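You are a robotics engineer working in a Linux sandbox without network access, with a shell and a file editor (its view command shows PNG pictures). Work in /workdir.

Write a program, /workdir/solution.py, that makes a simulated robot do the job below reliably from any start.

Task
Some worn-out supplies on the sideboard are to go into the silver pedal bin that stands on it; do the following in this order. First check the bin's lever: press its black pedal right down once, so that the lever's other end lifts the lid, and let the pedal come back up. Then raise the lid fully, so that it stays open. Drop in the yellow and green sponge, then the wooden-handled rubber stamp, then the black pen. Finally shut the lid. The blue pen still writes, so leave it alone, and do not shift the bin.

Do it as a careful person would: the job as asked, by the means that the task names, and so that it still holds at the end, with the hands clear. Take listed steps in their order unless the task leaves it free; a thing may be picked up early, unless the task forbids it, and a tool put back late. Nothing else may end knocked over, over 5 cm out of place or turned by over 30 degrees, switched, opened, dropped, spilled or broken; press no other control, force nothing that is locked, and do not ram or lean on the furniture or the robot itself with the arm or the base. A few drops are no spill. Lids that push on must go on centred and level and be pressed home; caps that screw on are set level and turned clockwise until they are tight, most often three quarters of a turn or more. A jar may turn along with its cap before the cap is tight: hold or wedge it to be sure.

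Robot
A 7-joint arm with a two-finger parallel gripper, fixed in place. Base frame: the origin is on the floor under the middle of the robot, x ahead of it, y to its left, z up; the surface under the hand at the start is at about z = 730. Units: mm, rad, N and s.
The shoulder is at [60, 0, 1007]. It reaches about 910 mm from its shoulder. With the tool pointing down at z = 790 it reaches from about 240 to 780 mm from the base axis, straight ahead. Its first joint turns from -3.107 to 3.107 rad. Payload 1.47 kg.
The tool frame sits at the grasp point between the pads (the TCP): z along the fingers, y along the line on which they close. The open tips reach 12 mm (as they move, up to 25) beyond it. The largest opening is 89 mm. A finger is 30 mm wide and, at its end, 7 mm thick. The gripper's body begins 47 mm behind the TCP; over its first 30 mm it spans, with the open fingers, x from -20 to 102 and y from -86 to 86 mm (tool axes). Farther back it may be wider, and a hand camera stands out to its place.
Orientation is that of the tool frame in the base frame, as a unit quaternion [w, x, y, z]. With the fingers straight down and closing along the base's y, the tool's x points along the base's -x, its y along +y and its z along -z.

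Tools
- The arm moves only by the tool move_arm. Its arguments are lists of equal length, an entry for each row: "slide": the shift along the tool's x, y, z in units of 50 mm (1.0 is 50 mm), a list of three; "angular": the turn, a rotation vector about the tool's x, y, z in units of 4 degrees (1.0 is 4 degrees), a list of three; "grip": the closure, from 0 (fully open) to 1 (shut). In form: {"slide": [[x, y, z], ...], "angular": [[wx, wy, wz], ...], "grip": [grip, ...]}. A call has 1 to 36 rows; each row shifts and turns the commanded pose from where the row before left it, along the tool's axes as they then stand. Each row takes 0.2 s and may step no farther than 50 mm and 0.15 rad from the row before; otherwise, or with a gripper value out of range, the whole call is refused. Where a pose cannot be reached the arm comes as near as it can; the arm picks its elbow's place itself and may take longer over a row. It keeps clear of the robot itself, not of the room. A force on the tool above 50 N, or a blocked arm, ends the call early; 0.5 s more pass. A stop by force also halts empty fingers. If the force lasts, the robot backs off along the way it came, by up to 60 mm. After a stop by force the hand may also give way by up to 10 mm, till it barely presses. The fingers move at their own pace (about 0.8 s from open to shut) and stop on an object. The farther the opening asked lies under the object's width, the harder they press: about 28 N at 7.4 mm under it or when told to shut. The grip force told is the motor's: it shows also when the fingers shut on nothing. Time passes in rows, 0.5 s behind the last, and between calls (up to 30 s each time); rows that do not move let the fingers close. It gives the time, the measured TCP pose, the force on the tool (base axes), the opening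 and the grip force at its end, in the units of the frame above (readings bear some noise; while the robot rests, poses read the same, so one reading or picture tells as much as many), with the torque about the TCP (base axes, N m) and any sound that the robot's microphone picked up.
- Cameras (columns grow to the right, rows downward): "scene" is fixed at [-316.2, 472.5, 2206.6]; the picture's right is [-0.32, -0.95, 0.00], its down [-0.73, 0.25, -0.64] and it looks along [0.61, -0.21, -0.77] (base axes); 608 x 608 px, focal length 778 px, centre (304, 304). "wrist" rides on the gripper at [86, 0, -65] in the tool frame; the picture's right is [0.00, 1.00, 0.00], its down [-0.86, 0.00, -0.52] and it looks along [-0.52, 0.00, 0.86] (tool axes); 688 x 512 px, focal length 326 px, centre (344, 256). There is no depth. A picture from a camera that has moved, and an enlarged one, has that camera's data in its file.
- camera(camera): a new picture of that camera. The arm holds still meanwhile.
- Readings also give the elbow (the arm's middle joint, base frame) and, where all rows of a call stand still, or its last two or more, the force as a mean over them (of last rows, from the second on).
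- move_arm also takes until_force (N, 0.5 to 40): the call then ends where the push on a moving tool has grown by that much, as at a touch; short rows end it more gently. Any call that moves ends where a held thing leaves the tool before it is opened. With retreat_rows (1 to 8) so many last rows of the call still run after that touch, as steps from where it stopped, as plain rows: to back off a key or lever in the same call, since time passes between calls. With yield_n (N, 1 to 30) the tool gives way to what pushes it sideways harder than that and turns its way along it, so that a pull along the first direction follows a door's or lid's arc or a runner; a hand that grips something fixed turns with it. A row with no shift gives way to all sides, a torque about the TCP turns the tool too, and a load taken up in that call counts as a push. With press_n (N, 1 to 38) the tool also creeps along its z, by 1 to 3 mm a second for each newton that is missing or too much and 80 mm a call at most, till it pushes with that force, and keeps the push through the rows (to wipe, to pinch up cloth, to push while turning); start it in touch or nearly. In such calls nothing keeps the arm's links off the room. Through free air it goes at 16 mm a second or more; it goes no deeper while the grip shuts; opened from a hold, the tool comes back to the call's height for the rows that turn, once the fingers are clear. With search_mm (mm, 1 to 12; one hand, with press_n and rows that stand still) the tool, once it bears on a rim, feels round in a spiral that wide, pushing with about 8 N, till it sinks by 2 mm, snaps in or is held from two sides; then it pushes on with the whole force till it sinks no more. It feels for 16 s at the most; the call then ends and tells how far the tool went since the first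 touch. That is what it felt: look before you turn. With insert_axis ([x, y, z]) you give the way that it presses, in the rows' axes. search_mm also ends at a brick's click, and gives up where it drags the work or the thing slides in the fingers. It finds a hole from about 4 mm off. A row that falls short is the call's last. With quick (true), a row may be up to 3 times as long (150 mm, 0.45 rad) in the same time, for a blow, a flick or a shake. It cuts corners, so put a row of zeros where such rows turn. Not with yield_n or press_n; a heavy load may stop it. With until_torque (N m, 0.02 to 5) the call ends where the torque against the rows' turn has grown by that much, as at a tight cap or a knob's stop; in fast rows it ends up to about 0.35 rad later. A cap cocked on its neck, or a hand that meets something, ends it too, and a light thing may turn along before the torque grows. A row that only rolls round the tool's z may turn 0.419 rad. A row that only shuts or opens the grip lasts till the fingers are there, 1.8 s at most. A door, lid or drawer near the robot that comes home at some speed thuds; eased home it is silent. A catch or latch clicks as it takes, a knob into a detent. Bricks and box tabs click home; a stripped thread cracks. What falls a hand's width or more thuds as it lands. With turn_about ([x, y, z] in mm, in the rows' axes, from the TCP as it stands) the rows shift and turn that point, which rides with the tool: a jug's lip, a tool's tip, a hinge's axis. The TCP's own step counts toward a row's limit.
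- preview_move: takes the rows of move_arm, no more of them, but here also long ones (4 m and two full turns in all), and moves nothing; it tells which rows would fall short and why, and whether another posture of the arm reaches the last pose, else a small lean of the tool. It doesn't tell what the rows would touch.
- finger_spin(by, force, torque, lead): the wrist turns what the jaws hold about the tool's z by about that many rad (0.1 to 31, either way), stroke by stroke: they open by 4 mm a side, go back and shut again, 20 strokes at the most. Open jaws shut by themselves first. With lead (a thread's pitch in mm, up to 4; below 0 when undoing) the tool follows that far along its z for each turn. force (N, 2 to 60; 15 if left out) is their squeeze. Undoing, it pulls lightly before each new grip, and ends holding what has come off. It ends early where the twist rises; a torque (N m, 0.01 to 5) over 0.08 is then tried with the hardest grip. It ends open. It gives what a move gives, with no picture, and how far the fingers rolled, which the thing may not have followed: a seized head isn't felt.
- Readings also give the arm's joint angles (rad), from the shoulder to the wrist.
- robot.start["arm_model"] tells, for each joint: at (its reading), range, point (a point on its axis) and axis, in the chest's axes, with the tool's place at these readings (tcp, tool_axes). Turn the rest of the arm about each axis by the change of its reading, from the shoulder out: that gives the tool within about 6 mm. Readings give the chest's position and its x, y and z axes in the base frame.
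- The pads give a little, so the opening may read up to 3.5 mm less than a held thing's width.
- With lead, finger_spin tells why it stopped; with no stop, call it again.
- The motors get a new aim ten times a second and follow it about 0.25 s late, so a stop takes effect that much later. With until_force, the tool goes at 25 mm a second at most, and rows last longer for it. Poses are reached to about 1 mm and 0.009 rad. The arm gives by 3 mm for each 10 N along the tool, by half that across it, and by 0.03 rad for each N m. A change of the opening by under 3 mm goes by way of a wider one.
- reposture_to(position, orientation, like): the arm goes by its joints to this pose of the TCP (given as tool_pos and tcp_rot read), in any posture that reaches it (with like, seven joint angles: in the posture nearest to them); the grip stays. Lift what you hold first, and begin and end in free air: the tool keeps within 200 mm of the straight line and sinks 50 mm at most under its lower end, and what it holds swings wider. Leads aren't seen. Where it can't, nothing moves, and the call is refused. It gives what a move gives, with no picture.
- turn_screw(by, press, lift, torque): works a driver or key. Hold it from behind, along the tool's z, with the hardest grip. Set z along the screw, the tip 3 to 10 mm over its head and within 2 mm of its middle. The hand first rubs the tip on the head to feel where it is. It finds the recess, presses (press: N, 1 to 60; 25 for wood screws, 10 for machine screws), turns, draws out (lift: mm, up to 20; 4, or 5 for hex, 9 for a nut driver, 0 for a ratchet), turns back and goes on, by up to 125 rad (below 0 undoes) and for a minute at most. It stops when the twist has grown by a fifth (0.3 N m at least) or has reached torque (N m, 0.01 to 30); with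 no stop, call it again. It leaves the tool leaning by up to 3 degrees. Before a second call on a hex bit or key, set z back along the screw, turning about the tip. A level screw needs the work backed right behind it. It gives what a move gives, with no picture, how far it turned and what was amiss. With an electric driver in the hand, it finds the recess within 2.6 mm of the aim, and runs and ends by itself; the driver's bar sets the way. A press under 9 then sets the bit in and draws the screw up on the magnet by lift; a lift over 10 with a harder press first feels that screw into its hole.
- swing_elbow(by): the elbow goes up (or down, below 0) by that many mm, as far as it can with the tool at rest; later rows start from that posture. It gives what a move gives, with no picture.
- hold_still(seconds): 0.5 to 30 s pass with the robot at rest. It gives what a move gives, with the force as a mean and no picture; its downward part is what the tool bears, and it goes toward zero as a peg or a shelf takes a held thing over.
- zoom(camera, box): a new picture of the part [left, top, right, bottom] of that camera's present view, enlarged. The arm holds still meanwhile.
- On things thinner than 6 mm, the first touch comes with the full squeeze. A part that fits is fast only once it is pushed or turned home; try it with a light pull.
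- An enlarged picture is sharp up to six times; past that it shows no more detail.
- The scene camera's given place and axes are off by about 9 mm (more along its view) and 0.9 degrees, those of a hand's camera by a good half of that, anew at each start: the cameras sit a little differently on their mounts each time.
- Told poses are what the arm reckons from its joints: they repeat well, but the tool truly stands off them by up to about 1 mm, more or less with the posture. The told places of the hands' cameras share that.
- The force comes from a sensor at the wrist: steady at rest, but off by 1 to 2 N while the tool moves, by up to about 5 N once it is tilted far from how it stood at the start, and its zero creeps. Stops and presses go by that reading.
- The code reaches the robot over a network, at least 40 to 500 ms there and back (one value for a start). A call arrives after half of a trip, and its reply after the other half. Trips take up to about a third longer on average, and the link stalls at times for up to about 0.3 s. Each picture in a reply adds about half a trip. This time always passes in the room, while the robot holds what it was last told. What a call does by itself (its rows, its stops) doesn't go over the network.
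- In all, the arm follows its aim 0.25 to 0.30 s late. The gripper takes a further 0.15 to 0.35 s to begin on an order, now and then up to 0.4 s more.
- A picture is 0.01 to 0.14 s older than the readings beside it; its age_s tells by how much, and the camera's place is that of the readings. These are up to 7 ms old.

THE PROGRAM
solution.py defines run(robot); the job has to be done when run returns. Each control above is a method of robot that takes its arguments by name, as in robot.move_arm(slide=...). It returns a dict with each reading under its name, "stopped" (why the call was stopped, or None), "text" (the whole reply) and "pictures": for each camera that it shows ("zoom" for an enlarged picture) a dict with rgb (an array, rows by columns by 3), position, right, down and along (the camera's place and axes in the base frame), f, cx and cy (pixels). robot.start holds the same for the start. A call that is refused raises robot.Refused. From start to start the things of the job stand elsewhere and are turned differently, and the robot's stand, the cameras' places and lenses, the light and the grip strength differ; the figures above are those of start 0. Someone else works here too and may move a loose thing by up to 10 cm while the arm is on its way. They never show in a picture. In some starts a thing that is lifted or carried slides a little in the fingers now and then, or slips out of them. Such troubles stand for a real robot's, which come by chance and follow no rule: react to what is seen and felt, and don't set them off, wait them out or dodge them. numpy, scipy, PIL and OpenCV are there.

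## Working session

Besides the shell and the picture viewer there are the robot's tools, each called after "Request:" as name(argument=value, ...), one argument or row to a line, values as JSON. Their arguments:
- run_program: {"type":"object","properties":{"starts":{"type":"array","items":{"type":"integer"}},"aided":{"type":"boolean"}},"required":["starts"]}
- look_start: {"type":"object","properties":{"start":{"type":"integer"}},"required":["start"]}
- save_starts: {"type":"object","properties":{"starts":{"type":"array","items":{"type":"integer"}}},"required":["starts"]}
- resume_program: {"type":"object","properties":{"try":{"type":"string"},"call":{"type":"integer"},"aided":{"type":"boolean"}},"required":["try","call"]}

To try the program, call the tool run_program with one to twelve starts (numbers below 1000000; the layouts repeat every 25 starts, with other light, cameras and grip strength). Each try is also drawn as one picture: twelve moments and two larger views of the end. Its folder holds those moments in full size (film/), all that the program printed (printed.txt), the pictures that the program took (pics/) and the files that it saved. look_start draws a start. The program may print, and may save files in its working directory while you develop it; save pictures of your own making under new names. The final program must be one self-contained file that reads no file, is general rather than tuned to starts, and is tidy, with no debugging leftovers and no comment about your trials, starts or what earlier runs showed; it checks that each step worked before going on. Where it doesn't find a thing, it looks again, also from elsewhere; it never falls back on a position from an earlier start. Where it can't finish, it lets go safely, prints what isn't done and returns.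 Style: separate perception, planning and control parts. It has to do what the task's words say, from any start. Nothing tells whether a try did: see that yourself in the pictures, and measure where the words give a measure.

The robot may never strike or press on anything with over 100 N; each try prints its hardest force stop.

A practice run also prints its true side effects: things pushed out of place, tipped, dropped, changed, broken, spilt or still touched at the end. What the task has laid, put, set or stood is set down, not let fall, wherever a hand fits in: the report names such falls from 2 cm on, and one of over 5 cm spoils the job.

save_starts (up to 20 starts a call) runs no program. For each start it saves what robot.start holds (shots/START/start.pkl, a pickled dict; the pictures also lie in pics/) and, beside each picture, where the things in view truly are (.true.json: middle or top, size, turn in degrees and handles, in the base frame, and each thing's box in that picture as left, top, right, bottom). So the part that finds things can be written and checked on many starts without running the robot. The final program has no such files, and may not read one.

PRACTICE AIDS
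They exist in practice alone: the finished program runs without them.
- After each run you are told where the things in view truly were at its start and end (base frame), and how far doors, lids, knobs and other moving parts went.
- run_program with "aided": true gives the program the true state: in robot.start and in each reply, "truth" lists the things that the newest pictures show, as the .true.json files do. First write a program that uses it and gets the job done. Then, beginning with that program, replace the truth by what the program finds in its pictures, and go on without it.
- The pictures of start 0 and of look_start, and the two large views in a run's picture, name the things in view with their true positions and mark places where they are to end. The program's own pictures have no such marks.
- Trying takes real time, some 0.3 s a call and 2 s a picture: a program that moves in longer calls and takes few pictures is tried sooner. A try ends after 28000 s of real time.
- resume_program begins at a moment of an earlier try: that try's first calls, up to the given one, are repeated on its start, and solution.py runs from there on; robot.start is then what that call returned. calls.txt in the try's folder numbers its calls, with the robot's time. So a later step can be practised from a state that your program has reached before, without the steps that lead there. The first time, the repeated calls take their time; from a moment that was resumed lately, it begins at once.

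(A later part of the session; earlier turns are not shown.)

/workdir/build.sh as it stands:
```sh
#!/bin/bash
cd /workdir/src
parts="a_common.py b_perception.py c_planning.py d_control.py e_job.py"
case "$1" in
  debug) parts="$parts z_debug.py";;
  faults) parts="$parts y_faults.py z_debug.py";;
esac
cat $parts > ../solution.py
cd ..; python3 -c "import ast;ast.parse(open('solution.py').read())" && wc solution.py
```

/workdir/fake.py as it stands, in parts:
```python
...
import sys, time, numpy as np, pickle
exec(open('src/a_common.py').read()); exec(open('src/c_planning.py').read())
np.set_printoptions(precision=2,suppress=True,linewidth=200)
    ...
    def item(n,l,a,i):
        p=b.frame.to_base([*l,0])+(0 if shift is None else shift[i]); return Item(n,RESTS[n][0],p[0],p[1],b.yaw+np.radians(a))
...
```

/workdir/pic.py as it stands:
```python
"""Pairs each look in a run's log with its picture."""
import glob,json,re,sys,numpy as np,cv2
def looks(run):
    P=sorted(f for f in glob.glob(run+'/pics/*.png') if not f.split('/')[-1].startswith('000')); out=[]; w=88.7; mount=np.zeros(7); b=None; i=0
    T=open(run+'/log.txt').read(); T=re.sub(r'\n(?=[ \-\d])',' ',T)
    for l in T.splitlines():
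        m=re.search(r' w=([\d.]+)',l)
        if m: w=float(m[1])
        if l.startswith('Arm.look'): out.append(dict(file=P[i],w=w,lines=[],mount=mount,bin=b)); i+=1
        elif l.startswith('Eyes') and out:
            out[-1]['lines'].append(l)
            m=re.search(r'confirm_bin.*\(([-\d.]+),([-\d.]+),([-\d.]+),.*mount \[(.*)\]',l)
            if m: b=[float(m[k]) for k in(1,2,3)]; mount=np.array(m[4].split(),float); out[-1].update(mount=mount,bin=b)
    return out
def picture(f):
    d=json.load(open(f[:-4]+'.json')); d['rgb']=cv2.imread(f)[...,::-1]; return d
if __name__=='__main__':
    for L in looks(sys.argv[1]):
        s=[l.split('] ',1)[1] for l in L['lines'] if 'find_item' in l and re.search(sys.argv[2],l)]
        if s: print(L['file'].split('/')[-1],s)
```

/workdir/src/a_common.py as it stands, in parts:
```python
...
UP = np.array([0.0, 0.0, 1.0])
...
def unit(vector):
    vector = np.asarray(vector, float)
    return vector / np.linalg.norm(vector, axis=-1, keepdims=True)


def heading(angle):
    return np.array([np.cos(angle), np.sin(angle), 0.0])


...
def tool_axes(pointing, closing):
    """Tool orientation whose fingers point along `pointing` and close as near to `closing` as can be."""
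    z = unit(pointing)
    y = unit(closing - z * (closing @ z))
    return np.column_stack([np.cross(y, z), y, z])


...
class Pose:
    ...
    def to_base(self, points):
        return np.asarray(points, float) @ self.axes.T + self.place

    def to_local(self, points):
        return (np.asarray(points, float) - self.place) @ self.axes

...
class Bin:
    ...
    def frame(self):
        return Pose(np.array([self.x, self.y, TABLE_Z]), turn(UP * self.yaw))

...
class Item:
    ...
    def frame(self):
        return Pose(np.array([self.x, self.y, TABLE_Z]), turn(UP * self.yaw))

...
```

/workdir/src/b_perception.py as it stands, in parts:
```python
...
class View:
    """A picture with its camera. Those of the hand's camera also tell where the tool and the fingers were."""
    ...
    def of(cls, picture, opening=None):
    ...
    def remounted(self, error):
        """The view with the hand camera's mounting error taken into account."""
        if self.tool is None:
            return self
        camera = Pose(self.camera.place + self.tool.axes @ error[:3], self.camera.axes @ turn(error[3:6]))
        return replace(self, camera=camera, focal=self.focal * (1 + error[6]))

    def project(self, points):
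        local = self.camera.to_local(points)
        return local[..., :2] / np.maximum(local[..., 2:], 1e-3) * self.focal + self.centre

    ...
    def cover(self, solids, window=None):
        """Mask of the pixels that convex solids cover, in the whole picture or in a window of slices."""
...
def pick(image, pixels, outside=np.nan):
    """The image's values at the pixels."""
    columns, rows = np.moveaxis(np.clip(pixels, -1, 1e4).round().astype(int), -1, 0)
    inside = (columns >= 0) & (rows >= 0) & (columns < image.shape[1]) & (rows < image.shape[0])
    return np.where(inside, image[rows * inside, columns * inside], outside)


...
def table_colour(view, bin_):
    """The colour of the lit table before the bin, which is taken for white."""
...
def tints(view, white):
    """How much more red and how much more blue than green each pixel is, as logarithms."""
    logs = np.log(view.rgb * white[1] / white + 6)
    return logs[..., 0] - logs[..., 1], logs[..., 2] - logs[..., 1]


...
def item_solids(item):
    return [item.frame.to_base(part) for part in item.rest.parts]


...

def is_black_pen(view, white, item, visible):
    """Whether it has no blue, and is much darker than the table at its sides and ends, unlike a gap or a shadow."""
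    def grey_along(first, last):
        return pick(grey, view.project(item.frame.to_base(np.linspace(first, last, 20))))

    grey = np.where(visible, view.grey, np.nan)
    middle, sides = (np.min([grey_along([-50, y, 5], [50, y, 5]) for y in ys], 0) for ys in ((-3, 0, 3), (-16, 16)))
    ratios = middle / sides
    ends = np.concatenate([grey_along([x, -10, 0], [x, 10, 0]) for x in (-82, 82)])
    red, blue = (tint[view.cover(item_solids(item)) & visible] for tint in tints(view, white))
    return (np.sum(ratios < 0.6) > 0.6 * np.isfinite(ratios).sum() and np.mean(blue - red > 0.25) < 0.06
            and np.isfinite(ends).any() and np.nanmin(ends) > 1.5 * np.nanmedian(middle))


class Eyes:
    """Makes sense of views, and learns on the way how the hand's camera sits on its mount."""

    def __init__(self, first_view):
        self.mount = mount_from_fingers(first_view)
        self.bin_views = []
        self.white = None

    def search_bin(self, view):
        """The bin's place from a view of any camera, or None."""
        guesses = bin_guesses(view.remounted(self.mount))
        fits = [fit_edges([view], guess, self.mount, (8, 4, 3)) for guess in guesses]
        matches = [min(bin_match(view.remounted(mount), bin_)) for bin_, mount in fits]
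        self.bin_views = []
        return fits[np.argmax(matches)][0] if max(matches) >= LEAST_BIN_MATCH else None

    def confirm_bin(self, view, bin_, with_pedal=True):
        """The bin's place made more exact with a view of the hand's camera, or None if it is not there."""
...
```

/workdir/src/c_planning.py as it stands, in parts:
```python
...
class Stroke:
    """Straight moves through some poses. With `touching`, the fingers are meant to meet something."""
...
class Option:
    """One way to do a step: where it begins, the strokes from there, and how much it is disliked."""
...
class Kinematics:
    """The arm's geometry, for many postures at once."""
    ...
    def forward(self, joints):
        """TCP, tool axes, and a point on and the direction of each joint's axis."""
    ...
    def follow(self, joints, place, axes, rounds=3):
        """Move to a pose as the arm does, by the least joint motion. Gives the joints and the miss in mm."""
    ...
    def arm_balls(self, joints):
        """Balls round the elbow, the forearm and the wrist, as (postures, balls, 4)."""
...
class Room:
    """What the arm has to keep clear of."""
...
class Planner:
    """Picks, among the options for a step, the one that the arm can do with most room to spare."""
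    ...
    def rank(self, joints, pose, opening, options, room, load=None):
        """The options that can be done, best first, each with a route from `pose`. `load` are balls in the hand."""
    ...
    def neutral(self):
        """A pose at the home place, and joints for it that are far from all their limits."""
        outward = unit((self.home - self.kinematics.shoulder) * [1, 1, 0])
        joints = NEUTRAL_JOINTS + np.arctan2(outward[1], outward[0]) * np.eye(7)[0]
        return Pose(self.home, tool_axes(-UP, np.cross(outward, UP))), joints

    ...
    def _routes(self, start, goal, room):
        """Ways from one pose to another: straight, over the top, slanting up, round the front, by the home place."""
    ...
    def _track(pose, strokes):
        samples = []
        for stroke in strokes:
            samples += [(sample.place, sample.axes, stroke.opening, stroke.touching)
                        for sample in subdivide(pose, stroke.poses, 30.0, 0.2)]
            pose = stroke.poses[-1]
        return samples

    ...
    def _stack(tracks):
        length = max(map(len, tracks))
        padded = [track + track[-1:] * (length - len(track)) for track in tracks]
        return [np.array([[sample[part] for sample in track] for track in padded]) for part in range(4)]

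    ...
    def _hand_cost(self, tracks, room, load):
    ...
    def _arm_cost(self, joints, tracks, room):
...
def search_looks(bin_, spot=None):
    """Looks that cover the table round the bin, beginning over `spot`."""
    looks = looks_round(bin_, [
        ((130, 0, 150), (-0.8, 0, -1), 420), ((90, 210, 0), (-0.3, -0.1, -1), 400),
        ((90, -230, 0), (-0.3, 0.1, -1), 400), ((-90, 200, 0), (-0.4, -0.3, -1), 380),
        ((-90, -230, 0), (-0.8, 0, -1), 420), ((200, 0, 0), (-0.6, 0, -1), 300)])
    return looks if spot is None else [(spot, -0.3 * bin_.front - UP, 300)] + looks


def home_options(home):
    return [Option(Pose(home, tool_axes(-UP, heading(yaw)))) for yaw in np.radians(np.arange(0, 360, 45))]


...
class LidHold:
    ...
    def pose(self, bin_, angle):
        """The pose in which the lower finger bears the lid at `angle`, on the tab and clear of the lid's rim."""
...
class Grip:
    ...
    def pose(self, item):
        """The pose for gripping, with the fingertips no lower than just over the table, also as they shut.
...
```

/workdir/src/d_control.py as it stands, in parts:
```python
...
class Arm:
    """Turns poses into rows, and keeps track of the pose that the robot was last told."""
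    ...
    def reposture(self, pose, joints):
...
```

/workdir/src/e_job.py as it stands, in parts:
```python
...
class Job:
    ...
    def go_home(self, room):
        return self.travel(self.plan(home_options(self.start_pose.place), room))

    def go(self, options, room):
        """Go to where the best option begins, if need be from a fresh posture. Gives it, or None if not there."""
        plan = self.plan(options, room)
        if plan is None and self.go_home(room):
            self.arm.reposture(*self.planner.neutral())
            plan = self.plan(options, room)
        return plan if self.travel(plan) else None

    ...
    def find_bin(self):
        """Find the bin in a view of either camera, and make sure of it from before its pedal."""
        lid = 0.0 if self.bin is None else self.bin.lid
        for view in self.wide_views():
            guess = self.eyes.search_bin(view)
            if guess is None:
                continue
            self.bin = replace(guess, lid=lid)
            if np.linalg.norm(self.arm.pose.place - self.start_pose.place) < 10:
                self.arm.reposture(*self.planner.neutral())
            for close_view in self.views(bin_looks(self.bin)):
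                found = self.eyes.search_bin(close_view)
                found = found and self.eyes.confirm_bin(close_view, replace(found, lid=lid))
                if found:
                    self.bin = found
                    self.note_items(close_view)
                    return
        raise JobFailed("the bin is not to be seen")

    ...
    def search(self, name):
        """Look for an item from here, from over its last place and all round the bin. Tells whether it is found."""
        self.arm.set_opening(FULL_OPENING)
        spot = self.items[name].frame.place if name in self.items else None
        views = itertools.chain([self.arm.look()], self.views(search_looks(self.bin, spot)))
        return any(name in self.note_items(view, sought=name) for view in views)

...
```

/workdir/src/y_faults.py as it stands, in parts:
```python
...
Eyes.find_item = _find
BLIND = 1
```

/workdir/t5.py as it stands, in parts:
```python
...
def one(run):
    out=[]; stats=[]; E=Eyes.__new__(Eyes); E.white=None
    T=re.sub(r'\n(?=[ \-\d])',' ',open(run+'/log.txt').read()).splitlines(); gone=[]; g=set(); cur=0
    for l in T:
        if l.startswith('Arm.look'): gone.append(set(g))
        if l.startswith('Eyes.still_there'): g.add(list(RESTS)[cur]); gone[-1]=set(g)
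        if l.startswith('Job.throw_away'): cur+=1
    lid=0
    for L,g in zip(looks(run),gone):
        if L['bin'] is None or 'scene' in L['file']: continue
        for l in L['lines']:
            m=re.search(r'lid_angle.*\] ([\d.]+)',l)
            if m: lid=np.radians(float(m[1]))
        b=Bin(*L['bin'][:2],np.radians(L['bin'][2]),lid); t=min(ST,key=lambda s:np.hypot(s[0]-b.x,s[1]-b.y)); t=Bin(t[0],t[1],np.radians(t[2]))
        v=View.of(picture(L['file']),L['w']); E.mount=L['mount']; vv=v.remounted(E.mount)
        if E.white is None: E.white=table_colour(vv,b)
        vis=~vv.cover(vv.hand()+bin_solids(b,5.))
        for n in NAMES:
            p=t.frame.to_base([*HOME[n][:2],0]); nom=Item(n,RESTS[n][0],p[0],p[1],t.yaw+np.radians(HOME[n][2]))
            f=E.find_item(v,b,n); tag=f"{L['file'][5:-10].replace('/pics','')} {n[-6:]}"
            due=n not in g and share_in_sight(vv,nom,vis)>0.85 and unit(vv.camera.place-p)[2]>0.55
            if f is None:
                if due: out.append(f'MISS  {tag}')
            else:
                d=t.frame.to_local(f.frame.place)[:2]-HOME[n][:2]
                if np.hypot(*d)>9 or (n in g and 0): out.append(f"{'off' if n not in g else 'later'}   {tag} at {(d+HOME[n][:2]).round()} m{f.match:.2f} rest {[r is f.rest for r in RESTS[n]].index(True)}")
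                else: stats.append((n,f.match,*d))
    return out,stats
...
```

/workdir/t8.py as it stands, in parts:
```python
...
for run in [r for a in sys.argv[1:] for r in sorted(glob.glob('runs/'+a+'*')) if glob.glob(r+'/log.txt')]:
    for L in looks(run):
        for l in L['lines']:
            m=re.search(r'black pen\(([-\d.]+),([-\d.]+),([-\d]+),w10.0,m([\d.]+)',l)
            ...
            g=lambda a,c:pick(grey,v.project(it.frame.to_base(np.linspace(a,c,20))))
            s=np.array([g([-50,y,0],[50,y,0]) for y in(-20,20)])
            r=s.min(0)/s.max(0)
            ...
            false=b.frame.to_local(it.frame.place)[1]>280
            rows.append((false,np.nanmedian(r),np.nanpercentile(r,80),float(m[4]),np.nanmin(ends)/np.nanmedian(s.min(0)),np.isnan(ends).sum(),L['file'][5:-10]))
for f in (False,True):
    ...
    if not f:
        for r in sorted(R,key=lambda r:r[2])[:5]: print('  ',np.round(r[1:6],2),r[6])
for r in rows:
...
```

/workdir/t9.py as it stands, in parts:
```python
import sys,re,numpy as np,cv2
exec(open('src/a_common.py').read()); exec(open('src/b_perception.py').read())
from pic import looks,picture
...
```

View /workdir/my/m.png

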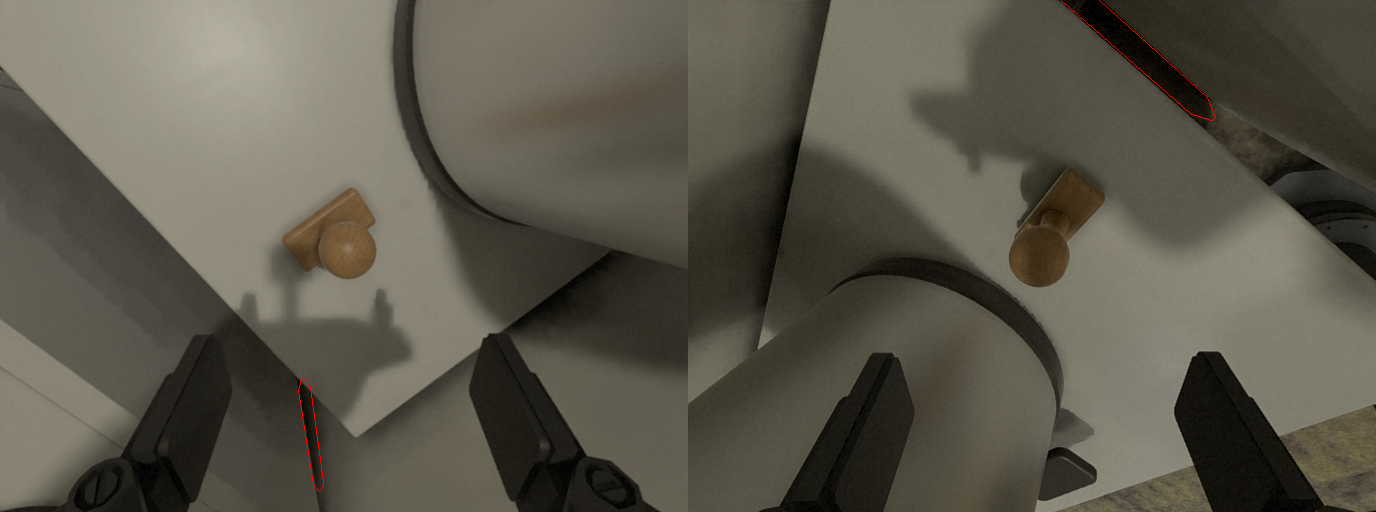

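```bash
cd /workdir && cat > t10.py <<'EOF'
import re
s=open('t8.py').read()
s=s.replace("for y in(-20,20)])","for y in(-17,17)])").replace("np.nanmin(ends)/np.nanmedian(s.min(0))","np.nanpercentile(s.min(0),80)/white.mean()")
s=s.replace("    for L in looks(run):\n","    white=None\n    for L in looks(run):\n        if white is None and L['bin'] is not None: white=table_colour(View.of(picture(L['file']),L['w']).remounted(L['mount']),Bin(*L['bin'][:2],np.radians(L['bin'][2])))\n")
s=s.replace("key=lambda r:r[2]","key=lambda r:r[4]")
exec(s)
EOF
python3 t10.py 010 012 013 014 015 2>/dev/null
```

```text
true 116
[[0.18 0.22 0.61 0.19 0.  ]
 [0.65 0.78 0.68 0.55 0.  ]
 [0.74 0.83 0.7  0.6  0.  ]
 [0.9  0.92 0.76 0.92 0.  ]
 [0.99 1.   0.91 1.17 1.  ]]
   [0.18 0.22 0.91 0.19 1.  ] 010_start4/pics/091
   [0.9  0.92 0.74 0.55 0.  ] 012_start100/pics/091
   [0.83 0.84 0.88 0.57 0.  ] 015_start223/pics/235
   [0.96 0.98 0.8  0.57 0.  ] 015_start200/pics/200
   [0.92 0.95 0.75 0.57 0.  ] 012_start105/pics/092
false 12
[[0.35 0.37 0.58 0.23 0.  ]
 [0.35 0.37 0.58 0.23 0.  ]
 [0.35 0.37 0.59 0.24 0.  ]
 [0.36 0.38 0.64 0.34 1.  ]
 [0.92 0.98 0.92 0.38 1.  ]]
[0.49 0.51 0.58 0.23 1.  ] 012_start123/pics/072
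[0.36 0.37 0.63 0.36 0.  ] 015_start204/pics/199
[0.36 0.37 0.68 0.35 1.  ] 015_start204/pics/202
[0.36 0.37 0.68 0.35 1.  ] 015_start204/pics/203
[0.35 0.37 0.62 0.35 1.  ] 015_start204/pics/206
[0.36 0.37 0.62 0.34 1.  ] 015_start204/pics/207
[0.37 0.37 0.7  0.37 0.  ] 015_start204/pics/214
[0.36 0.38 0.64 0.32 1.  ] 015_start204/pics/218
[0.37 0.38 0.64 0.38 1.  ] 015_start204/pics/219
[0.36 0.38 0.6  0.33 0.  ] 015_start204/pics/222
[0.92 0.98 0.64 0.32 0.  ] 015_start206/pics/163
[0.46 0.49 0.92 0.24 1.  ] 015_start223/pics/124
```

```bash
cd /workdir && python3 - <<'EOF'
def sub(path, old, new):
    s=open(path).read()
    assert s.count(old)==1, (path, old, s.count(old))
    open(path,'w').write(s.replace(old,new))
P='src/b_perception.py'; C='src/c_planning.py'; E='src/e_job.py'
s=open(P).read()
a=s.index('def is_black_pen'); b=s.index('class Eyes:')
s=s[:a]+'''def is_black_pen(view, white, item, visible):
    """Whether it has no blue, and has much lighter table at both its sides and ends, unlike a gap or a shadow."""
    def grey_along(first, last):
        return pick(grey, view.project(item.frame.to_base(np.linspace(first, last, 20))))

    grey = np.where(visible, view.grey, np.nan)
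    middle, sides = (np.min([grey_along([-50, y, 5], [50, y, 5]) for y in ys], 0) for ys in ((-3, 0, 3), (-16, 16)))
    ends = np.concatenate([grey_along([x, -10, 0], [x, 10, 0]) for x in (-82, 82)])
    red, blue = (tint[view.cover(item_solids(item)) & visible] for tint in tints(view, white))
    seen = np.isfinite(middle + sides).sum()
    return (np.sum(middle < 0.6 * sides) > 0.6 * seen and np.sum(sides > 0.45 * white.mean()) > 0.2 * seen
            and np.isfinite(ends).any() and np.nanmin(ends) > 1.5 * np.nanmedian(middle)
            and np.mean(blue - red > 0.25) < 0.06)


'''+s[b:]
open(P,'w').write(s)
sub(C,'''    """Looks that cover the table round the bin, beginning over `spot`."""''','''    """Looks that cover the table round the bin, beginning over `spot`; then the same from nearer and farther out."""''')
sub(C,'''    return looks if spot is None else [(spot, -0.3 * bin_.front - UP, 300)] + looks
''','''    if spot is not None:
        looks.insert(0, (spot, -0.3 * bin_.front - UP, 300))
    return looks + [(target, direction + 0.3 * unit((bin_.mouth - target) * [1, 1, 0]), 0.85 * distance)
                    for target, direction, distance in looks]
''')
sub(E,'''    def go(self, options, room):
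        """Go to where the best option begins, if need be from a fresh posture. Gives it, or None if not there."""
        plan = self.plan(options, room)
        if plan is None and self.go_home(room):
            self.arm.reposture(*self.planner.neutral())
            plan = self.plan(options, room)
''','''    def renew_posture(self, room):
        """Bring all joints far from their limits, at the home place. Tells whether the hand got there."""
        at_home = np.linalg.norm(self.arm.pose.place - self.start_pose.place) < 10 or self.go_home(room)
        if at_home:
            self.arm.reposture(*self.planner.neutral())
        return at_home

    def go(self, options, room):
        """Go to where the best option begins, if need be from a fresh posture. Gives it, or None if not there."""
        plan = self.plan(options, room)
        if plan is None and self.renew_posture(room):
            plan = self.plan(options, room)
''')
sub(E,'''            if np.linalg.norm(self.arm.pose.place - self.start_pose.place) < 10:
                self.arm.reposture(*self.planner.neutral())
''','''            self.renew_posture(self.room())
''')
EOF
sed -i 's/then the same from nearer and farther out/then all again from other angles/' src/c_planning.py
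tail -4 runs/015_start223/calls.txt
cat src/a_common.py src/b_perception.py src/c_planning.py src/d_control.py > solution.py && cat >> solution.py <<'EOF'

def run(robot):
    np.set_printoptions(precision=2, suppress=True)
    arm = Arm(robot)
    print(arm.joints, arm.pose.place, arm.pose.axes)
    K = Kinematics(dict(robot.start)); pl = Planner(K, np.array([430., -51, 1229]))
    room = Room(Bin(640, 250, np.pi))
    opts = home_options(pl.home)
    batch = [replace(o, route=r) for o in opts for r in pl._routes(arm.pose, o.start, room)]
    tr = pl._stack([pl._track(arm.pose, [Stroke(p.route, 46.)]) for p in batch])
    print("hand", np.isfinite(pl._hand_cost(tr, room, None)).mean(), "arm", np.isfinite(pl._arm_cost(arm.joints, tr, room)).mean())
    print("margin", np.minimum(arm.joints - K.limits[:, 0], K.limits[:, 1] - arm.joints))
EOF
```

```text
240 577.7 s camera
241 578.8 s preview_move
242 581.7 s move_arm
243 582.0 s camera
```

Request:
resume_program(
  try="015_start223",
  call=242,
)

```text
start 223: the program ran to its end; ended at 582 s after 0 calls; force stops 0; side effects: none; picture: runs/017_start223/film.png
truly, at the start (base frame, mm): pedal middle [490.0, 250.0, 769.0], turned to -0.0 degrees (shut 0.0, open 6.0); pedal bin lid middle [639.0, 250.0, 1093.0], turned to -0.0 degrees (shut 0.0, open 94.0); sponge middle [510.0, 40.0, 746.0]; pedal bin middle [640.0, 250.0, 902.0], turned -90.0 degrees; rubber stamp middle [650.0, 40.0, 769.0], turned 90.0 degrees; pen middle [491.0, 425.0, 735.0], turned 90.0 degrees
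truly, at the end (base frame, mm): pedal middle [490.0, 250.0, 769.0], turned to -0.0 degrees (shut 0.0, open 6.0); pedal bin lid middle [639.0, 250.0, 1093.0], turned to -0.0 degrees (shut 0.0, open 94.0); pedal bin middle [640.0, 250.0, 902.0], turned -90.0 degrees
truly, parts that move: pedal turns from 0 (shut) to 6 (open) degrees: -0 at the start, -0 to 6.4 on the way, -0 at the end; pedal bin lid turns from 0 (shut) to 94 (open) degrees: -0 at the start, -0 to 94 on the way, -0 at the end; right sideboard door turns from 0 (shut) to 108 (open) degrees: 0 at the start, 0 to 0 on the way, 0 at the end; left supply cupboard door turns from 0 (shut) to 108 (open) degrees: 0 at the start, 0 to 0 on the way, 0 at the end
[-1.39  0.52  2.69  2.16  1.75 -1.09 -2.02] [ 419.3  232.  1219.3] [[ 0.25  0.4   0.88]
 [ 0.44 -0.86  0.27]
 [ 0.86  0.32 -0.39]]
hand 1.0 arm 0.0
margin [1.67 1.54 0.36 1.   1.3  0.57 1.04]
```

```bash
cd /workdir && cat > t11.py <<'EOF'
from fake import *
q=np.array([-1.39,0.52,2.69,2.16,1.75,-1.09,-2.02])
tcp,tool,pts,ax=K.forward(q[None]); pose=Pose(tcp[0],tool[0]); print(tcp,pts[0])
b=Bin(640,250,np.pi)
for spots in ([],[np.array([510,40,730.]),np.array([491,425,730.])]):
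    room=Room(b,[],spots)
    balls=K.arm_balls(q[None]); c=balls[...,:3]
    print([ (f(c)-balls[...,3]).round() for f in (room.distance,room.wall_distance,room.clutter_distance)])
    pl=Planner(K,np.array([430.,-51,1229])); print(len(pl.rank(q,pose,46.,home_options(pl.home),room)))
o=home_options(pl.home)
for opt in o:
  for r in list(pl._routes(pose,opt.start,room))[:2]:
    qq=q[None]; m=9; ms=0; cl=999
    for s in pl._track(pose,[Stroke(r)]):
        qq,miss=K.follow(qq,s[0][None],s[1][None]); m=min(m,np.minimum(qq-K.limits[:,0],K.limits[:,1]-qq).min()); ms=max(ms,miss[0])
        balls=K.arm_balls(qq); c=balls[...,:3]; cl=min(cl,min((f(c)-balls[...,3]).min() for f in (room.distance,room.wall_distance,room.clutter_distance)))
    print(qq.round(2),round(m,2),round(ms,1),round(cl))
EOF
python3 t11.py
```

```text
[[ 421.42  230.37 1218.78]] [[  60.2     0.   1007.1 ]
 [  60.2     0.   1007.1 ]
 [  86.35 -143.18 1261.34]
 [ 101.5   -98.74 1284.85]
 [ 184.99  240.35 1322.07]
 [ 184.99  240.35 1322.07]
 [ 289.18  191.89 1277.7 ]]
[array([[445., 523., 348., 338., 361., 378., 408., 443., 483.]]), array([[619., 734., 603., 633., 652., 624., 635., 647., 658.]]), array([[374., 400., 500., 444., 429., 456., 453., 458., 464.]])]
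0
[array([[445., 523., 348., 338., 361., 378., 408., 443., 483.]]), array([[619., 734., 603., 633., 652., 624., 635., 647., 658.]]), array([[374., 400., 534., 484., 466., 481., 469., 463., 465.]])]
0
[[-0.52  0.8   1.88  0.7   1.96 -2.31 -4.26]] -1.2 0.7 284
[[-0.52  0.8   1.87  0.7   1.96 -2.31 -4.26]] -1.21 0.6 285
[[-0.51  0.85  2.01  0.72  1.85 -2.36 -5.  ]] -1.95 0.5 280
[[-0.37  0.6   0.93  0.52  2.57 -2.16  0.91]] -0.5 0.4 285
[[-0.49  0.89  2.11  0.73  1.76 -2.4  -5.76]] -2.7 0.3 273
[[-0.4   0.61  1.04  0.53  2.5  -2.16  0.16]] -0.51 0.5 285
[[-0.44  0.62  1.17  0.56  2.43 -2.17 -0.59]] -0.52 0.6 285
[[-0.47  0.92  2.19  0.74  1.68 -2.43 -6.52]] -3.47 0.2 266
[[-0.47  0.64  1.3   0.58  2.35 -2.19 -1.33]] -0.53 0.7 286
[[-0.45  0.94  2.24  0.75  1.62 -2.46 -7.3 ]] -4.25 0.1 261
[[-0.49  0.67  1.43  0.61  2.27 -2.21 -2.07]] -0.55 0.9 286
[[-0.44  0.95  2.28  0.75  1.58 -2.48 -8.08]] -5.03 0.1 257
[[-0.51  0.69  1.52  0.63  2.22 -2.22 -2.82]] -0.56 1.1 287
[[-0.51  0.69  1.52  0.63  2.22 -2.22 -2.82]] -0.56 1.0 287
[[-0.53  0.75  1.74  0.67  2.07 -2.27 -3.52]] -0.61 0.8 288
[[-0.52  0.75  1.73  0.67  2.07 -2.27 -3.53]] -0.61 0.7 288
```

```bash
cd /workdir && python3 - <<'EOF'
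def sub(path, old, new):
    s=open(path).read()
    assert s.count(old)==1, (path, old, s.count(old))
    open(path,'w').write(s.replace(old,new))
C='src/c_planning.py'; E='src/e_job.py'
sub(C,'''def home_options(home):
    return [Option(Pose(home, tool_axes(-UP, heading(yaw)))) for yaw in np.radians(np.arange(0, 360, 45))]
''','''def home_options(home, axes):
    """At the home place with the fingers down or, failing that, with the tool's present `axes`."""
    downward = [Option(Pose(home, tool_axes(-UP, heading(yaw)))) for yaw in np.radians(np.arange(0, 360, 45))]
    return downward + [Option(Pose(home, axes), dislike=10.0)]
''')
sub(E,'home_options(self.start_pose.place)','home_options(self.start_pose.place, self.arm.aim.axes)')
EOF
sed -i 's/home_options(pl.home)/home_options(pl.home,pose.axes)/g' t11.py; python3 t11.py | sed -n 8,11p | cut -c1-60
python3 t5.py pen 012 013 014 015 2>&1 | tail -40; sed -i 's/^BLIND = 1/BLIND = 3/' src/y_faults.py; ./build.sh faults
```

```text
[array([[445., 523., 348., 338., 361., 378., 408., 443., 483
5
[array([[445., 523., 348., 338., 361., 378., 408., 443., 483
5
later   012_start106/130 ck pen at [-190.  342.] m0.59 rest 0
later   012_start116/118 ck pen at [ 163. -163.] m0.84 rest 0
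later   012_start116/121 ck pen at [ 161. -165.] m0.73 rest 0
later   012_start116/128 ck pen at [ 162. -163.] m0.77 rest 0
later   012_start123/113 ck pen at [ 149. -164.] m0.69 rest 0
later   013_start108/102 ck pen at [  89. -222.] m0.89 rest 0
later   013_start108/106 ck pen at [  89. -220.] m0.80 rest 0
later   013_start108/113 ck pen at [  88. -221.] m0.83 rest 0
later   013_start129/098 ck pen at [ 150. -186.] m0.68 rest 0
later   015_start204/256 ck pen at [ 162. -176.] m0.74 rest 0
later   015_start204/263 ck pen at [ 158. -172.] m0.61 rest 0
later   015_start204/266 ck pen at [ 164. -170.] m0.77 rest 0
later   015_start204/267 ck pen at [ 163. -171.] m0.78 rest 0
later   015_start204/270 ck pen at [ 164. -171.] m0.77 rest 0
later   015_start204/279 ck pen at [ 164. -173.] m0.78 rest 0
later   015_start204/282 ck pen at [ 164. -173.] m0.73 rest 0
later   015_start204/288 ck pen at [ 166. -170.] m0.80 rest 0
black pen 252 match [0.61 0.69 0.79 0.91] mean [0.7 1.8] sd [1.8 2.6] max [5.9 8.7]
 1692  9490 81077 solution.py
```

Request:
run_program(
  starts=[200,204,206,223,201],
  aided=true,
)

```text
start 200: the program ran to its end; ended at 543 s after 271 calls; force stops 0; side effects: none; picture: runs/018_start200/film.png
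truly, at the start (base frame, mm): pedal middle [390.0, 300.0, 769.0], turned to -0.0 degrees (shut 0.0, open 6.0); pedal bin lid middle [539.0, 300.0, 1093.0], turned to -0.0 degrees (shut 0.0, open 94.0); sponge middle [410.0, 90.0, 746.0]; pedal bin middle [540.0, 300.0, 902.0], turned -90.0 degrees; rubber stamp middle [550.0, 90.0, 769.0], turned 90.0 degrees; pen middle [391.0, 475.0, 735.0], turned 90.0 degrees
truly, at the end (base frame, mm): pedal middle [368.0, 298.0, 769.0], turned to -0.0 degrees (shut 0.0, open 6.0); pedal bin lid middle [517.0, 300.0, 1093.0], turned to -0.0 degrees (shut 0.0, open 94.0); pedal bin middle [518.0, 300.0, 902.0], turned -89.0 degrees
truly, parts that move: pedal turns from 0 (shut) to 6 (open) degrees: -0 at the start, -0 to 6.4 on the way, -0 at the end; pedal bin lid turns from 0 (shut) to 94 (open) degrees: -0 at the start, -0 to 94 on the way, -0 at the end; right sideboard door turns from 0 (shut) to 108 (open) degrees: 0 at the start, 0 to 0 on the way, 0 at the end; left supply cupboard door turns from 0 (shut) to 108 (open) degrees: 0 at the start, 0 to 0 on the way, 0 at the end; parcel scale tare button slides from 0 (shut) to 2 (open) mm: -0 at the start, -0 to -0 on the way, -0 at the end

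start 204: the program ran to its end; ended at 556 s after 259 calls; force stops 0; side effects: none; picture: runs/018_start204/film.png
truly, at the start (base frame, mm): pedal middle [629.0, 148.0, 769.0], turned to -0.0 degrees (shut 0.0, open 6.0); pedal bin lid middle [735.0, 43.0, 1093.0], turned to -0.0 degrees (shut 0.0, open 94.0); sponge middle [495.0, -14.0, 746.0]; pedal bin middle [735.0, 42.0, 902.0], turned -135.0 degrees; rubber stamp middle [594.0, -113.0, 769.0], turned 45.0 degrees; pen middle [754.0, 271.0, 735.0], turned 45.0 degrees
truly, at the end (base frame, mm): pedal middle [630.0, 149.0, 769.0], turned to -0.0 degrees (shut 0.0, open 6.0); pedal bin lid middle [735.0, 43.0, 1093.0], turned to -0.0 degrees (shut 0.0, open 94.0); pedal bin middle [736.0, 42.0, 902.0], turned -135.0 degrees
truly, parts that move: pedal turns from 0 (shut) to 6 (open) degrees: -0 at the start, -0 to 6.3 on the way, -0 at the end; pedal bin lid turns from 0 (shut) to 94 (open) degrees: -0 at the start, -0 to 94 on the way, -0 at the end; right sideboard door turns from 0 (shut) to 108 (open) degrees: 0 at the start, 0 to 0 on the way, 0 at the end; left supply cupboard door turns from 0 (shut) to 108 (open) degrees: 0 at the start, 0 to 0 on the way, 0 at the end; parcel scale tare button slides from 0 (shut) to 2 (open) mm: -0 at the start, -0 to -0 on the way, -0 at the end

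start 206: the program ran to its end; ended at 557 s after 279 calls; force stops 0; side effects: none; picture: runs/018_start206/film.png
truly, at the start (base frame, mm): pedal middle [559.0, -64.0, 769.0], turned to -0.0 degrees (shut 0.0, open 6.0); pedal bin lid middle [664.0, -169.0, 1093.0], turned to -0.0 degrees (shut 0.0, open 94.0); sponge middle [424.0, -226.0, 746.0]; pedal bin middle [665.0, -170.0, 902.0], turned -135.0 degrees; rubber stamp middle [523.0, -325.0, 769.0], turned 45.0 degrees; pen middle [683.0, 59.0, 735.0], turned 45.0 degrees
truly, at the end (base frame, mm): pedal middle [559.0, -64.0, 769.0], turned to -0.0 degrees (shut 0.0, open 6.0); pedal bin lid middle [664.0, -169.0, 1093.0], turned to -0.0 degrees (shut 0.0, open 94.0); pedal bin middle [665.0, -170.0, 902.0], turned -135.0 degrees
truly, parts that move: pedal turns from 0 (shut) to 6 (open) degrees: -0 at the start, -0 to 6.4 on the way, -0 at the end; pedal bin lid turns from 0 (shut) to 94 (open) degrees: -0 at the start, -0 to 94 on the way, -0 at the end; right sideboard door turns from 0 (shut) to 108 (open) degrees: 0 at the start, 0 to 0 on the way, 0 at the end; left supply cupboard door turns from 0 (shut) to 108 (open) degrees: 0 at the start, 0 to 0 on the way, 0 at the end; parcel scale tare button slides from 0 (shut) to 2 (open) mm: -0 at the start, -0 to -0 on the way, -0 at the end

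start 223: the program ran to its end; ended at 613 s after 256 calls; force stops 0; side effects: none; picture: runs/018_start223/film.png
truly, at the start (base frame, mm): pedal middle [490.0, 250.0, 769.0], turned to -0.0 degrees (shut 0.0, open 6.0); pedal bin lid middle [639.0, 250.0, 1093.0], turned to -0.0 degrees (shut 0.0, open 94.0); sponge middle [510.0, 40.0, 746.0]; pedal bin middle [640.0, 250.0, 902.0], turned -90.0 degrees; rubber stamp middle [650.0, 40.0, 769.0], turned 90.0 degrees; pen middle [491.0, 425.0, 735.0], turned 90.0 degrees
truly, at the end (base frame, mm): pedal middle [490.0, 250.0, 769.0], turned to -0.0 degrees (shut 0.0, open 6.0); pedal bin lid middle [639.0, 250.0, 1093.0], turned to -0.0 degrees (shut 0.0, open 94.0); pedal bin middle [640.0, 250.0, 902.0], turned -90.0 degrees
truly, parts that move: pedal turns from 0 (shut) to 6 (open) degrees: -0 at the start, -0 to 6.4 on the way, -0 at the end; pedal bin lid turns from 0 (shut) to 94 (open) degrees: -0 at the start, -0 to 94 on the way, -0 at the end; right sideboard door turns from 0 (shut) to 108 (open) degrees: 0 at the start, 0 to 0 on the way, 0 at the end; left supply cupboard door turns from 0 (shut) to 108 (open) degrees: 0 at the start, 0 to 0 on the way, 0 at the end; parcel scale tare button slides from 0 (shut) to 2 (open) mm: -0 at the start, -0 to -0 on the way, -0 at the end

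start 201: the program ran to its end; ended at 607 s after 257 calls; force stops 0; side effects: none; picture: runs/018_start201/film.png
truly, at the start (base frame, mm): pedal middle [440.0, 250.0, 769.0], turned to -0.0 degrees (shut 0.0, open 6.0); pedal bin lid middle [589.0, 250.0, 1093.0], turned to -0.0 degrees (shut 0.0, open 94.0); sponge middle [460.0, 40.0, 746.0]; pedal bin middle [590.0, 250.0, 902.0], turned -90.0 degrees; rubber stamp middle [600.0, 40.0, 769.0], turned 90.0 degrees; pen middle [441.0, 425.0, 735.0], turned 90.0 degrees
truly, at the end (base frame, mm): pedal middle [440.0, 250.0, 769.0], turned to -0.0 degrees (shut 0.0, open 6.0); pedal bin lid middle [589.0, 250.0, 1093.0], turned to -0.0 degrees (shut 0.0, open 94.0); pedal bin middle [590.0, 250.0, 902.0], turned -90.0 degrees
truly, parts that move: pedal turns from 0 (shut) to 6 (open) degrees: -0 at the start, -0 to 6.4 on the way, -0 at the end; pedal bin lid turns from 0 (shut) to 94 (open) degrees: -0 at the start, -0 to 94 on the way, -0 at the end; right sideboard door turns from 0 (shut) to 108 (open) degrees: 0 at the start, 0 to 0 on the way, 0 at the end; left supply cupboard door turns from 0 (shut) to 108 (open) degrees: 0 at the start, 0 to 0 on the way, 0 at the end; parcel scale tare button slides from 0 (shut) to 2 (open) mm: -0 at the start, -0 to -0 on the way, -0 at the end
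```

```bash
cd /workdir; grep -n "confirm_bin\|search_bin\|reposture\|Job\.\|heard" runs/018_start200/log.txt | cut -c1-150 | grep -v "pick_up\|Job.search"; tail -28 runs/018_start200/log.txt | cut -c1-240
```

```text
3:Eyes.search_bin [0.0s] None
5:Eyes.search_bin [0.0s] None
8:Eyes.search_bin [0.0s] None
11:Eyes.search_bin [0.6s] (538.5,300.0,180.7,lid 0.0)
15:Arm.reposture [0.0s] t=10.4 at [ 327.3    3.3 1229. ] w=88.7 F=[0.0, -0.3, -0.1] 
20:Eyes.search_bin [0.7s] (538.9,300.1,180.3,lid 0.0)
21:Eyes.confirm_bin [0.1s] (538.9,299.9,180.2,lid 0.0) mount [-9.960e-01 -7.560e-01  7.462e+00 -1.000e-03 -3.000e-03  3.000e-03
26:Job.find_bin [2.6s] ==== () -> None
32:Eyes.confirm_bin [0.1s] (540.4,299.2,180.2,lid 0.0) mount [-8.470e-01 -6.040e-01  7.863e+00 -4.000e-03 -4.000e-03  4.000e-03
39:Arm.move [0.0s] n=1 step=1.0 {'until_force': 6.0, 'loaded': True} -> stopped in row 20: the force on the tool changed by as much as was asked; the 
46:Eyes.confirm_bin [0.2s] (541.2,299.8,180.3,lid 0.0) mount [-8.400e-01 -8.590e-01  8.109e+00 -6.000e-03 -2.000e-03  3.000e-03
48:Job.try_pedal [0.9s] ==== () -> None
54:Eyes.confirm_bin [0.2s] (540.9,299.4,180.2,lid 0.0) mount [-8.390e-01 -7.160e-01  8.135e+00 -5.000e-03 -3.000e-03  3.000e-03
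73:Job.move_lid [3.7s] ==== (np.float64(1.6406094968746698),) -> None
103:Job.put_back [0.1s] ==== () -> None
105:Eyes.search_bin [0.6s] None
107:Eyes.search_bin [0.5s] (538.6,307.4,177.1,lid 0.0)
111:Arm.reposture [0.0s] t=151.7 at [ 327.5    4.1 1229.2] w=88.3 F=[-0.2, 0.2, 0.2] 
116:Eyes.search_bin [0.6s] (538.9,300.6,180.3,lid 0.0)
117:Eyes.confirm_bin [0.1s] (538.8,300.9,180.3,lid 93.5) mount [-7.890e-01 -1.043e+00  6.979e+00 -0.000e+00 -1.000e-03  1.000e-03
122:Job.find_bin [3.0s] ==== () -> None
138:Job.drop_in [5.5s] ==== ('sponge',) -> False
176:Arm.set_opening [0.0s] 85.0 t=208.7 at [ 530.6  299.4 1066. ] w=84.9 F=[0.4, 0.2, -0.2] ['heard: thud']
179:Job.drop_in [0.8s] ==== ('sponge',) -> True
180:Job.throw_away [9.6s] ==== ('sponge',) -> None
209:Job.put_back [0.1s] ==== () -> None
211:Eyes.search_bin [0.5s] None
213:Eyes.search_bin [0.4s] (540.2,308.7,177.6,lid 0.0)
217:Arm.reposture [0.0s] t=256.8 at [ 326.9    3.8 1228.8] w=58.3 F=[0.0, 0.2, 0.1] 
222:Eyes.search_bin [0.5s] (538.4,300.4,180.3,lid 0.0)
223:Eyes.confirm_bin [0.1s] (538.4,300.6,180.3,lid 94.0) mount [-1.365e+00 -1.084e+00  7.710e+00  1.000e-03 -1.000e-03  2.000e-03
227:Job.find_bin [2.5s] ==== () -> None
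243:Job.drop_in [5.0s] ==== ('rubber stamp',) -> False
278:Arm.set_opening [0.0s] 55.0 t=305.5 at [ 531.8  284.9 1063.9] w=55.5 F=[0.2, 0.0, 0.0] ['heard: thud']
281:Job.drop_in [1.0s] ==== ('rubber stamp',) -> True
282:Job.throw_away [9.5s] ==== ('rubber stamp',) -> None
352:Job.put_back [0.1s] ==== () -> None
354:Eyes.search_bin [0.6s] None
356:Eyes.search_bin [0.5s] (538.7,306.6,178.3,lid 0.0)
360:Arm.reposture [0.0s] t=407.4 at [ 327.6    3.7 1228.8] w=38.1 F=[-0.2, 0.1, -0.2] 
365:Eyes.search_bin [0.6s] (538.5,300.8,180.4,lid 0.0)
366:Eyes.confirm_bin [0.1s] (552.4,300.2,180.0,lid 94.0) mount [ 4.409e+00 -1.214e+00  6.910e-01 -1.000e-02 -0.000e+00  1.000e-03
369:Job.find_bin [3.0s] ==== () -> None
385:Job.drop_in [6.5s] ==== ('black pen',) -> False
438:Arm.set_opening [0.0s] 35.0 t=489.3 at [ 548.4  295.  1065.6] w=34.7 F=[-0.1, 0.1, 0.2] ['heard: thud']
441:Job.drop_in [1.1s] ==== ('black pen',) -> True
442:Job.throw_away [21.9s] ==== ('black pen',) -> None
456:Arm.move [0.0s] n=2 step=5.0 {'until_force': 16.0} -> stopped in row 10: the held thing left the tool; the commanded pose is now the measured one 
466:Job.move_lid [2.3s] ==== (0.0,) -> None
470:Job.withdraw [0.2s] ==== () -> None
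Arm.set_opening [0.0s] 46.0 t=494.3 at [ 548.1  295.1 1161.6] w=45.9 F=[-0.4, 0.2, -0.3] 
Planner.rank [1.1s] 74 plans best 9.5 LidHold(around=(0, 90), under=(-25, 35))
Arm.can_follow [0.0s] True
Arm.move [0.0s] n=4 step=36.0 {} -> None t=500.6 at [ 643.3  213.4 1354.1] w=45.9 F=[-1.4, -1.8, 1.5] 
Arm.look [0.0s] ()
Eyes.mouth_looks_shut [0.0s] False
Eyes.lid_angle [0.2s] 91.5
Arm.move [0.0s] n=1 step=5.0 {'until_force': 8.0} -> None t=504.3 at [ 680.9  270.6 1350. ] w=45.9 F=[-1.4, -2.2, 1.6] 
Arm.move [0.0s] n=17 step=5.0 {'until_force': 8.0} -> None t=523.1 at [ 412.7  297.3 1128.1] w=45.9 F=[-1.3, -0.5, 0.0] 
Arm.move [0.0s] n=2 step=5.0 {'until_force': 8.0} -> None t=524.1 at [ 412.8  297.3 1128.5] w=45.9 F=[-0.9, -0.6, 0.0] 
Arm.move [0.0s] n=3 step=1.5 {'until_force': 8.0} -> stopped in row 26: the force on the tool changed by as much as was asked; the commanded pose now lies on the row's line, as far along as the tool got t=529.9 at [ 411.3  300.7 1099. ] w=4
Arm.move [0.0s] n=2 step=5.0 {'until_force': 16.0} -> None t=531.1 at [ 411.   300.5 1100.4] w=46.5 F=[0.5, 1.3, 3.7] 
Arm.move [0.0s] n=2 step=1.5 {'until_force': 16.0} -> None t=534.0 at [ 410.8  300.3 1097.6] w=47.7 F=[2.1, 0.0, 13.4] 
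Arm.move [0.0s] n=2 step=5.0 {'until_force': 16.0} -> stopped in row 10: the held thing left the tool; the commanded pose is now the measured one t=536.5 at [ 379.9  298.9 1093. ] w=46.5 F=[-0.4, -0.4, 0.9] ['heard: thud']
Arm.look [0.0s] ()
Eyes.mouth_looks_shut [0.0s] False
Eyes.lid_angle [0.2s] None
Planner.rank [0.5s] 172 plans best 3.5 None
Arm.can_follow [0.0s] True
Arm.move [0.0s] n=2 step=36.0 {} -> None t=540.0 at [ 371.7  265.8 1253.5] w=46.5 F=[-0.4, -0.9, 0.5] 
Arm.look [0.0s] ()
Eyes.mouth_looks_shut [0.0s] True
Eyes.lid_angle [0.0s] 0.0
Job.move_lid [2.3s] ==== (0.0,) -> None
Planner.rank [0.2s] 50 plans best 0.9 None
Arm.can_follow [0.0s] True
Arm.move [0.0s] n=2 step=36.0 {} -> None t=542.5 at [ 326.5    3.6 1229.4] w=46.5 F=[0.2, 0.4, -0.1] 
Job.withdraw [0.2s] ==== () -> None
```

View /workdir/runs/018_start200/film.png

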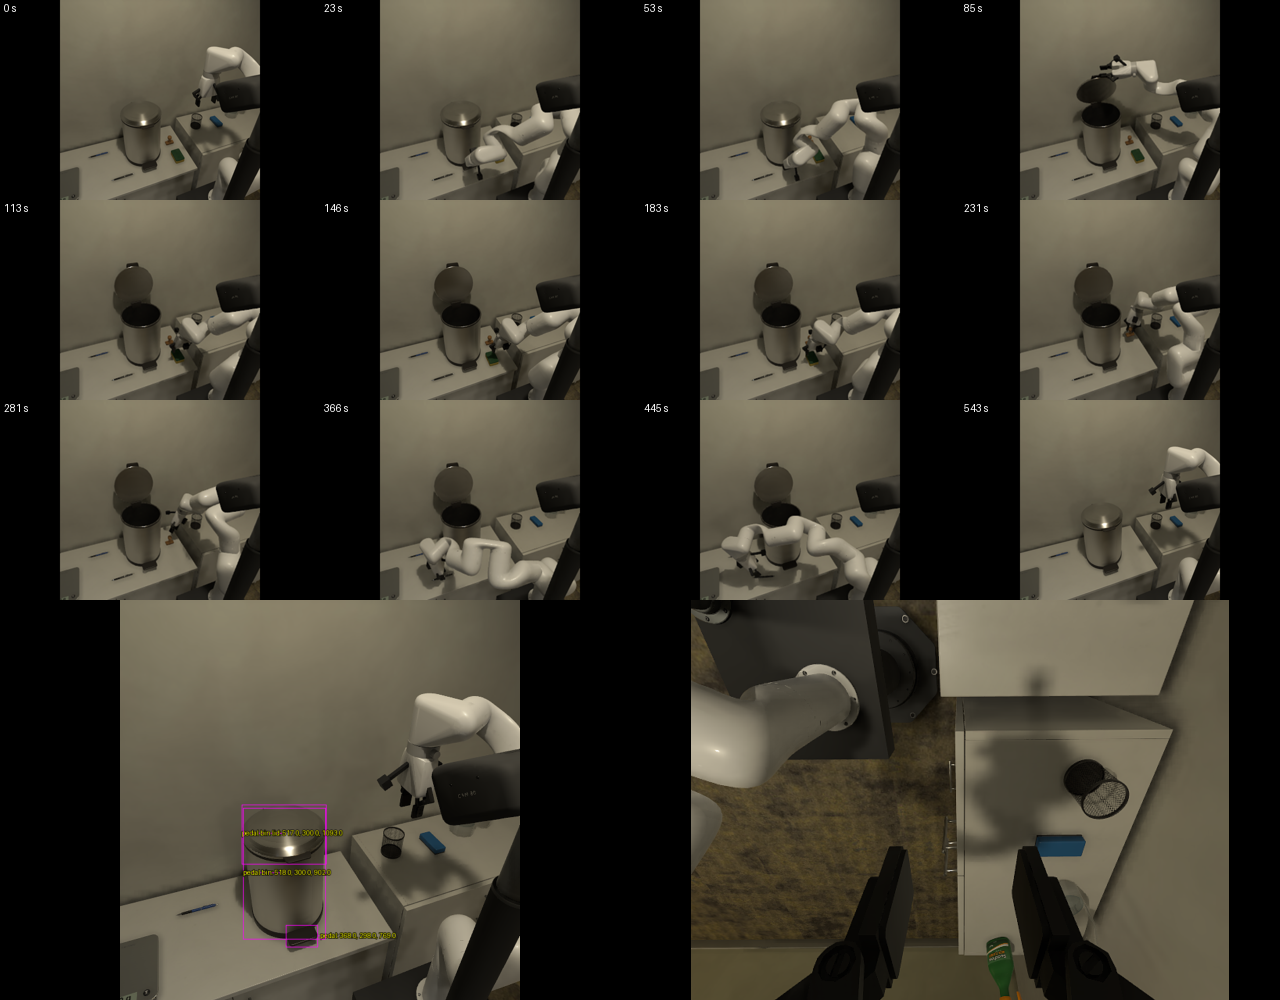

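```bash
cd /workdir && cat > t12.py <<'EOF'
"""Replays the bin fits of logged runs with variants; prints the error of each confirmed place."""
import sys,glob,re,numpy as np,multiprocessing as mp
src=open('src/a_common.py').read()+open('src/b_perception.py').read()
from pic import looks,picture
ST=[(540,300,180),(590,250,180),(640,250,180),(735,42,135),(665,-170,135)]
def one(a):
    run,thr=a; G={}; exec(re.sub(r'view.opening > [^)]*\)',f'view.opening > {thr})',src),G)
    LL=looks(run); E=G['Eyes'](G['View'].of(picture(LL[0]['file']),88.7)); b=None; out=[]
    for L in LL:
        v=G['View'].of(picture(L['file']),None if 'scene' in L['file'] else L['w'])
        for l in L['lines']:
            m=re.search(r'\(([-\d.]+),([-\d.]+),([-\d.]+),lid ([\d.]+)',l)
            if l.startswith('Eyes.search_bin') and m and any('confirm' in x for x in L['lines']): b=E.search_bin(v)
            if l.startswith('Eyes.confirm_bin') and m:
                b=E.confirm_bin(v,G['replace'](b,lid=np.radians(float(m[4]))),L['w']>80 or L['w']<5) or b
                t=min(ST,key=lambda s:np.hypot(s[0]-b.x,s[1]-b.y)); T=G['Bin'](t[0],t[1],np.radians(t[2]))
                out.append(np.append(T.frame.to_local(b.frame.place)[:2],(np.degrees(b.yaw)-t[2]+180)%360-180))
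    return np.array(out)
if __name__=='__main__':
    np.set_printoptions(precision=1,suppress=True,linewidth=200)
    runs=[r for a in sys.argv[2:] for r in sorted(glob.glob('runs/'+a+'*')) if glob.glob(r+'/log.txt')]
    for thr in sys.argv[1].split(','):
        with mp.Pool(2) as P: R=P.map(one,[(r,thr) for r in runs])
        A=np.array([r[3] for r in R if len(r)>3]); print('thr',thr,len(A),'at lid: mean',A.mean(0),'sd',A.std(0),'max',np.abs(A).max(0))
        for run,r in zip(runs,R):
            if len(r)>4: print('  ',run,r[3:,0],r[3:,1])
EOF
python3 t12.py 35,80 012 013 014 018
```

```text
thr 35 38 at lid: mean [-0.9 -0.2 -0.1] sd [1.2 0.9 0.2] max [5.7 2.2 0.3]
   runs/018_start200 [ -0.9   1.2   1.6 -12.4] [ 0.6 -0.9 -0.6 -0.2]
   runs/018_start201 [ 0.4 -0.9 -0.9 -0.7] [-0.2  0.8  0.2 -0.7]
   runs/018_start204 [-1.9 -0.1  1.1 -0.1] [1.5 2.8 3.4 1.9]
   runs/018_start206 [ 0.2 -1.1  0.8  0.8] [-0.5 -1.8 -0.8 -1.1]
   runs/018_start223 [-0.2  1.3 -1.  -0.3] [-1.2 -0.3 -1.1 -1. ]
thr 80 38 at lid: mean [-0.9 -0.2 -0.1] sd [1.2 0.9 0.2] max [5.8 2.2 0.3]
   runs/018_start200 [-0.9  1.1  0.6 -0.2] [ 0.6 -1.1 -2.  -3.5]
   runs/018_start201 [ 0.4 -1.6 -1.5 -1.4] [-0.2  1.3  6.1  4.5]
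   runs/018_start204 [-2.  -0.1  9.4  6.5] [1.4 2.6 6.5 5.9]
   runs/018_start206 [ 0.2 -1.5 -4.8 -3.7] [-0.5 -2.2 -6.8 -5.7]
   runs/018_start223 [ -0.3   1.4 -11.5  -7.6] [ -1.1  -0.1 -13.6  -4.3]
```

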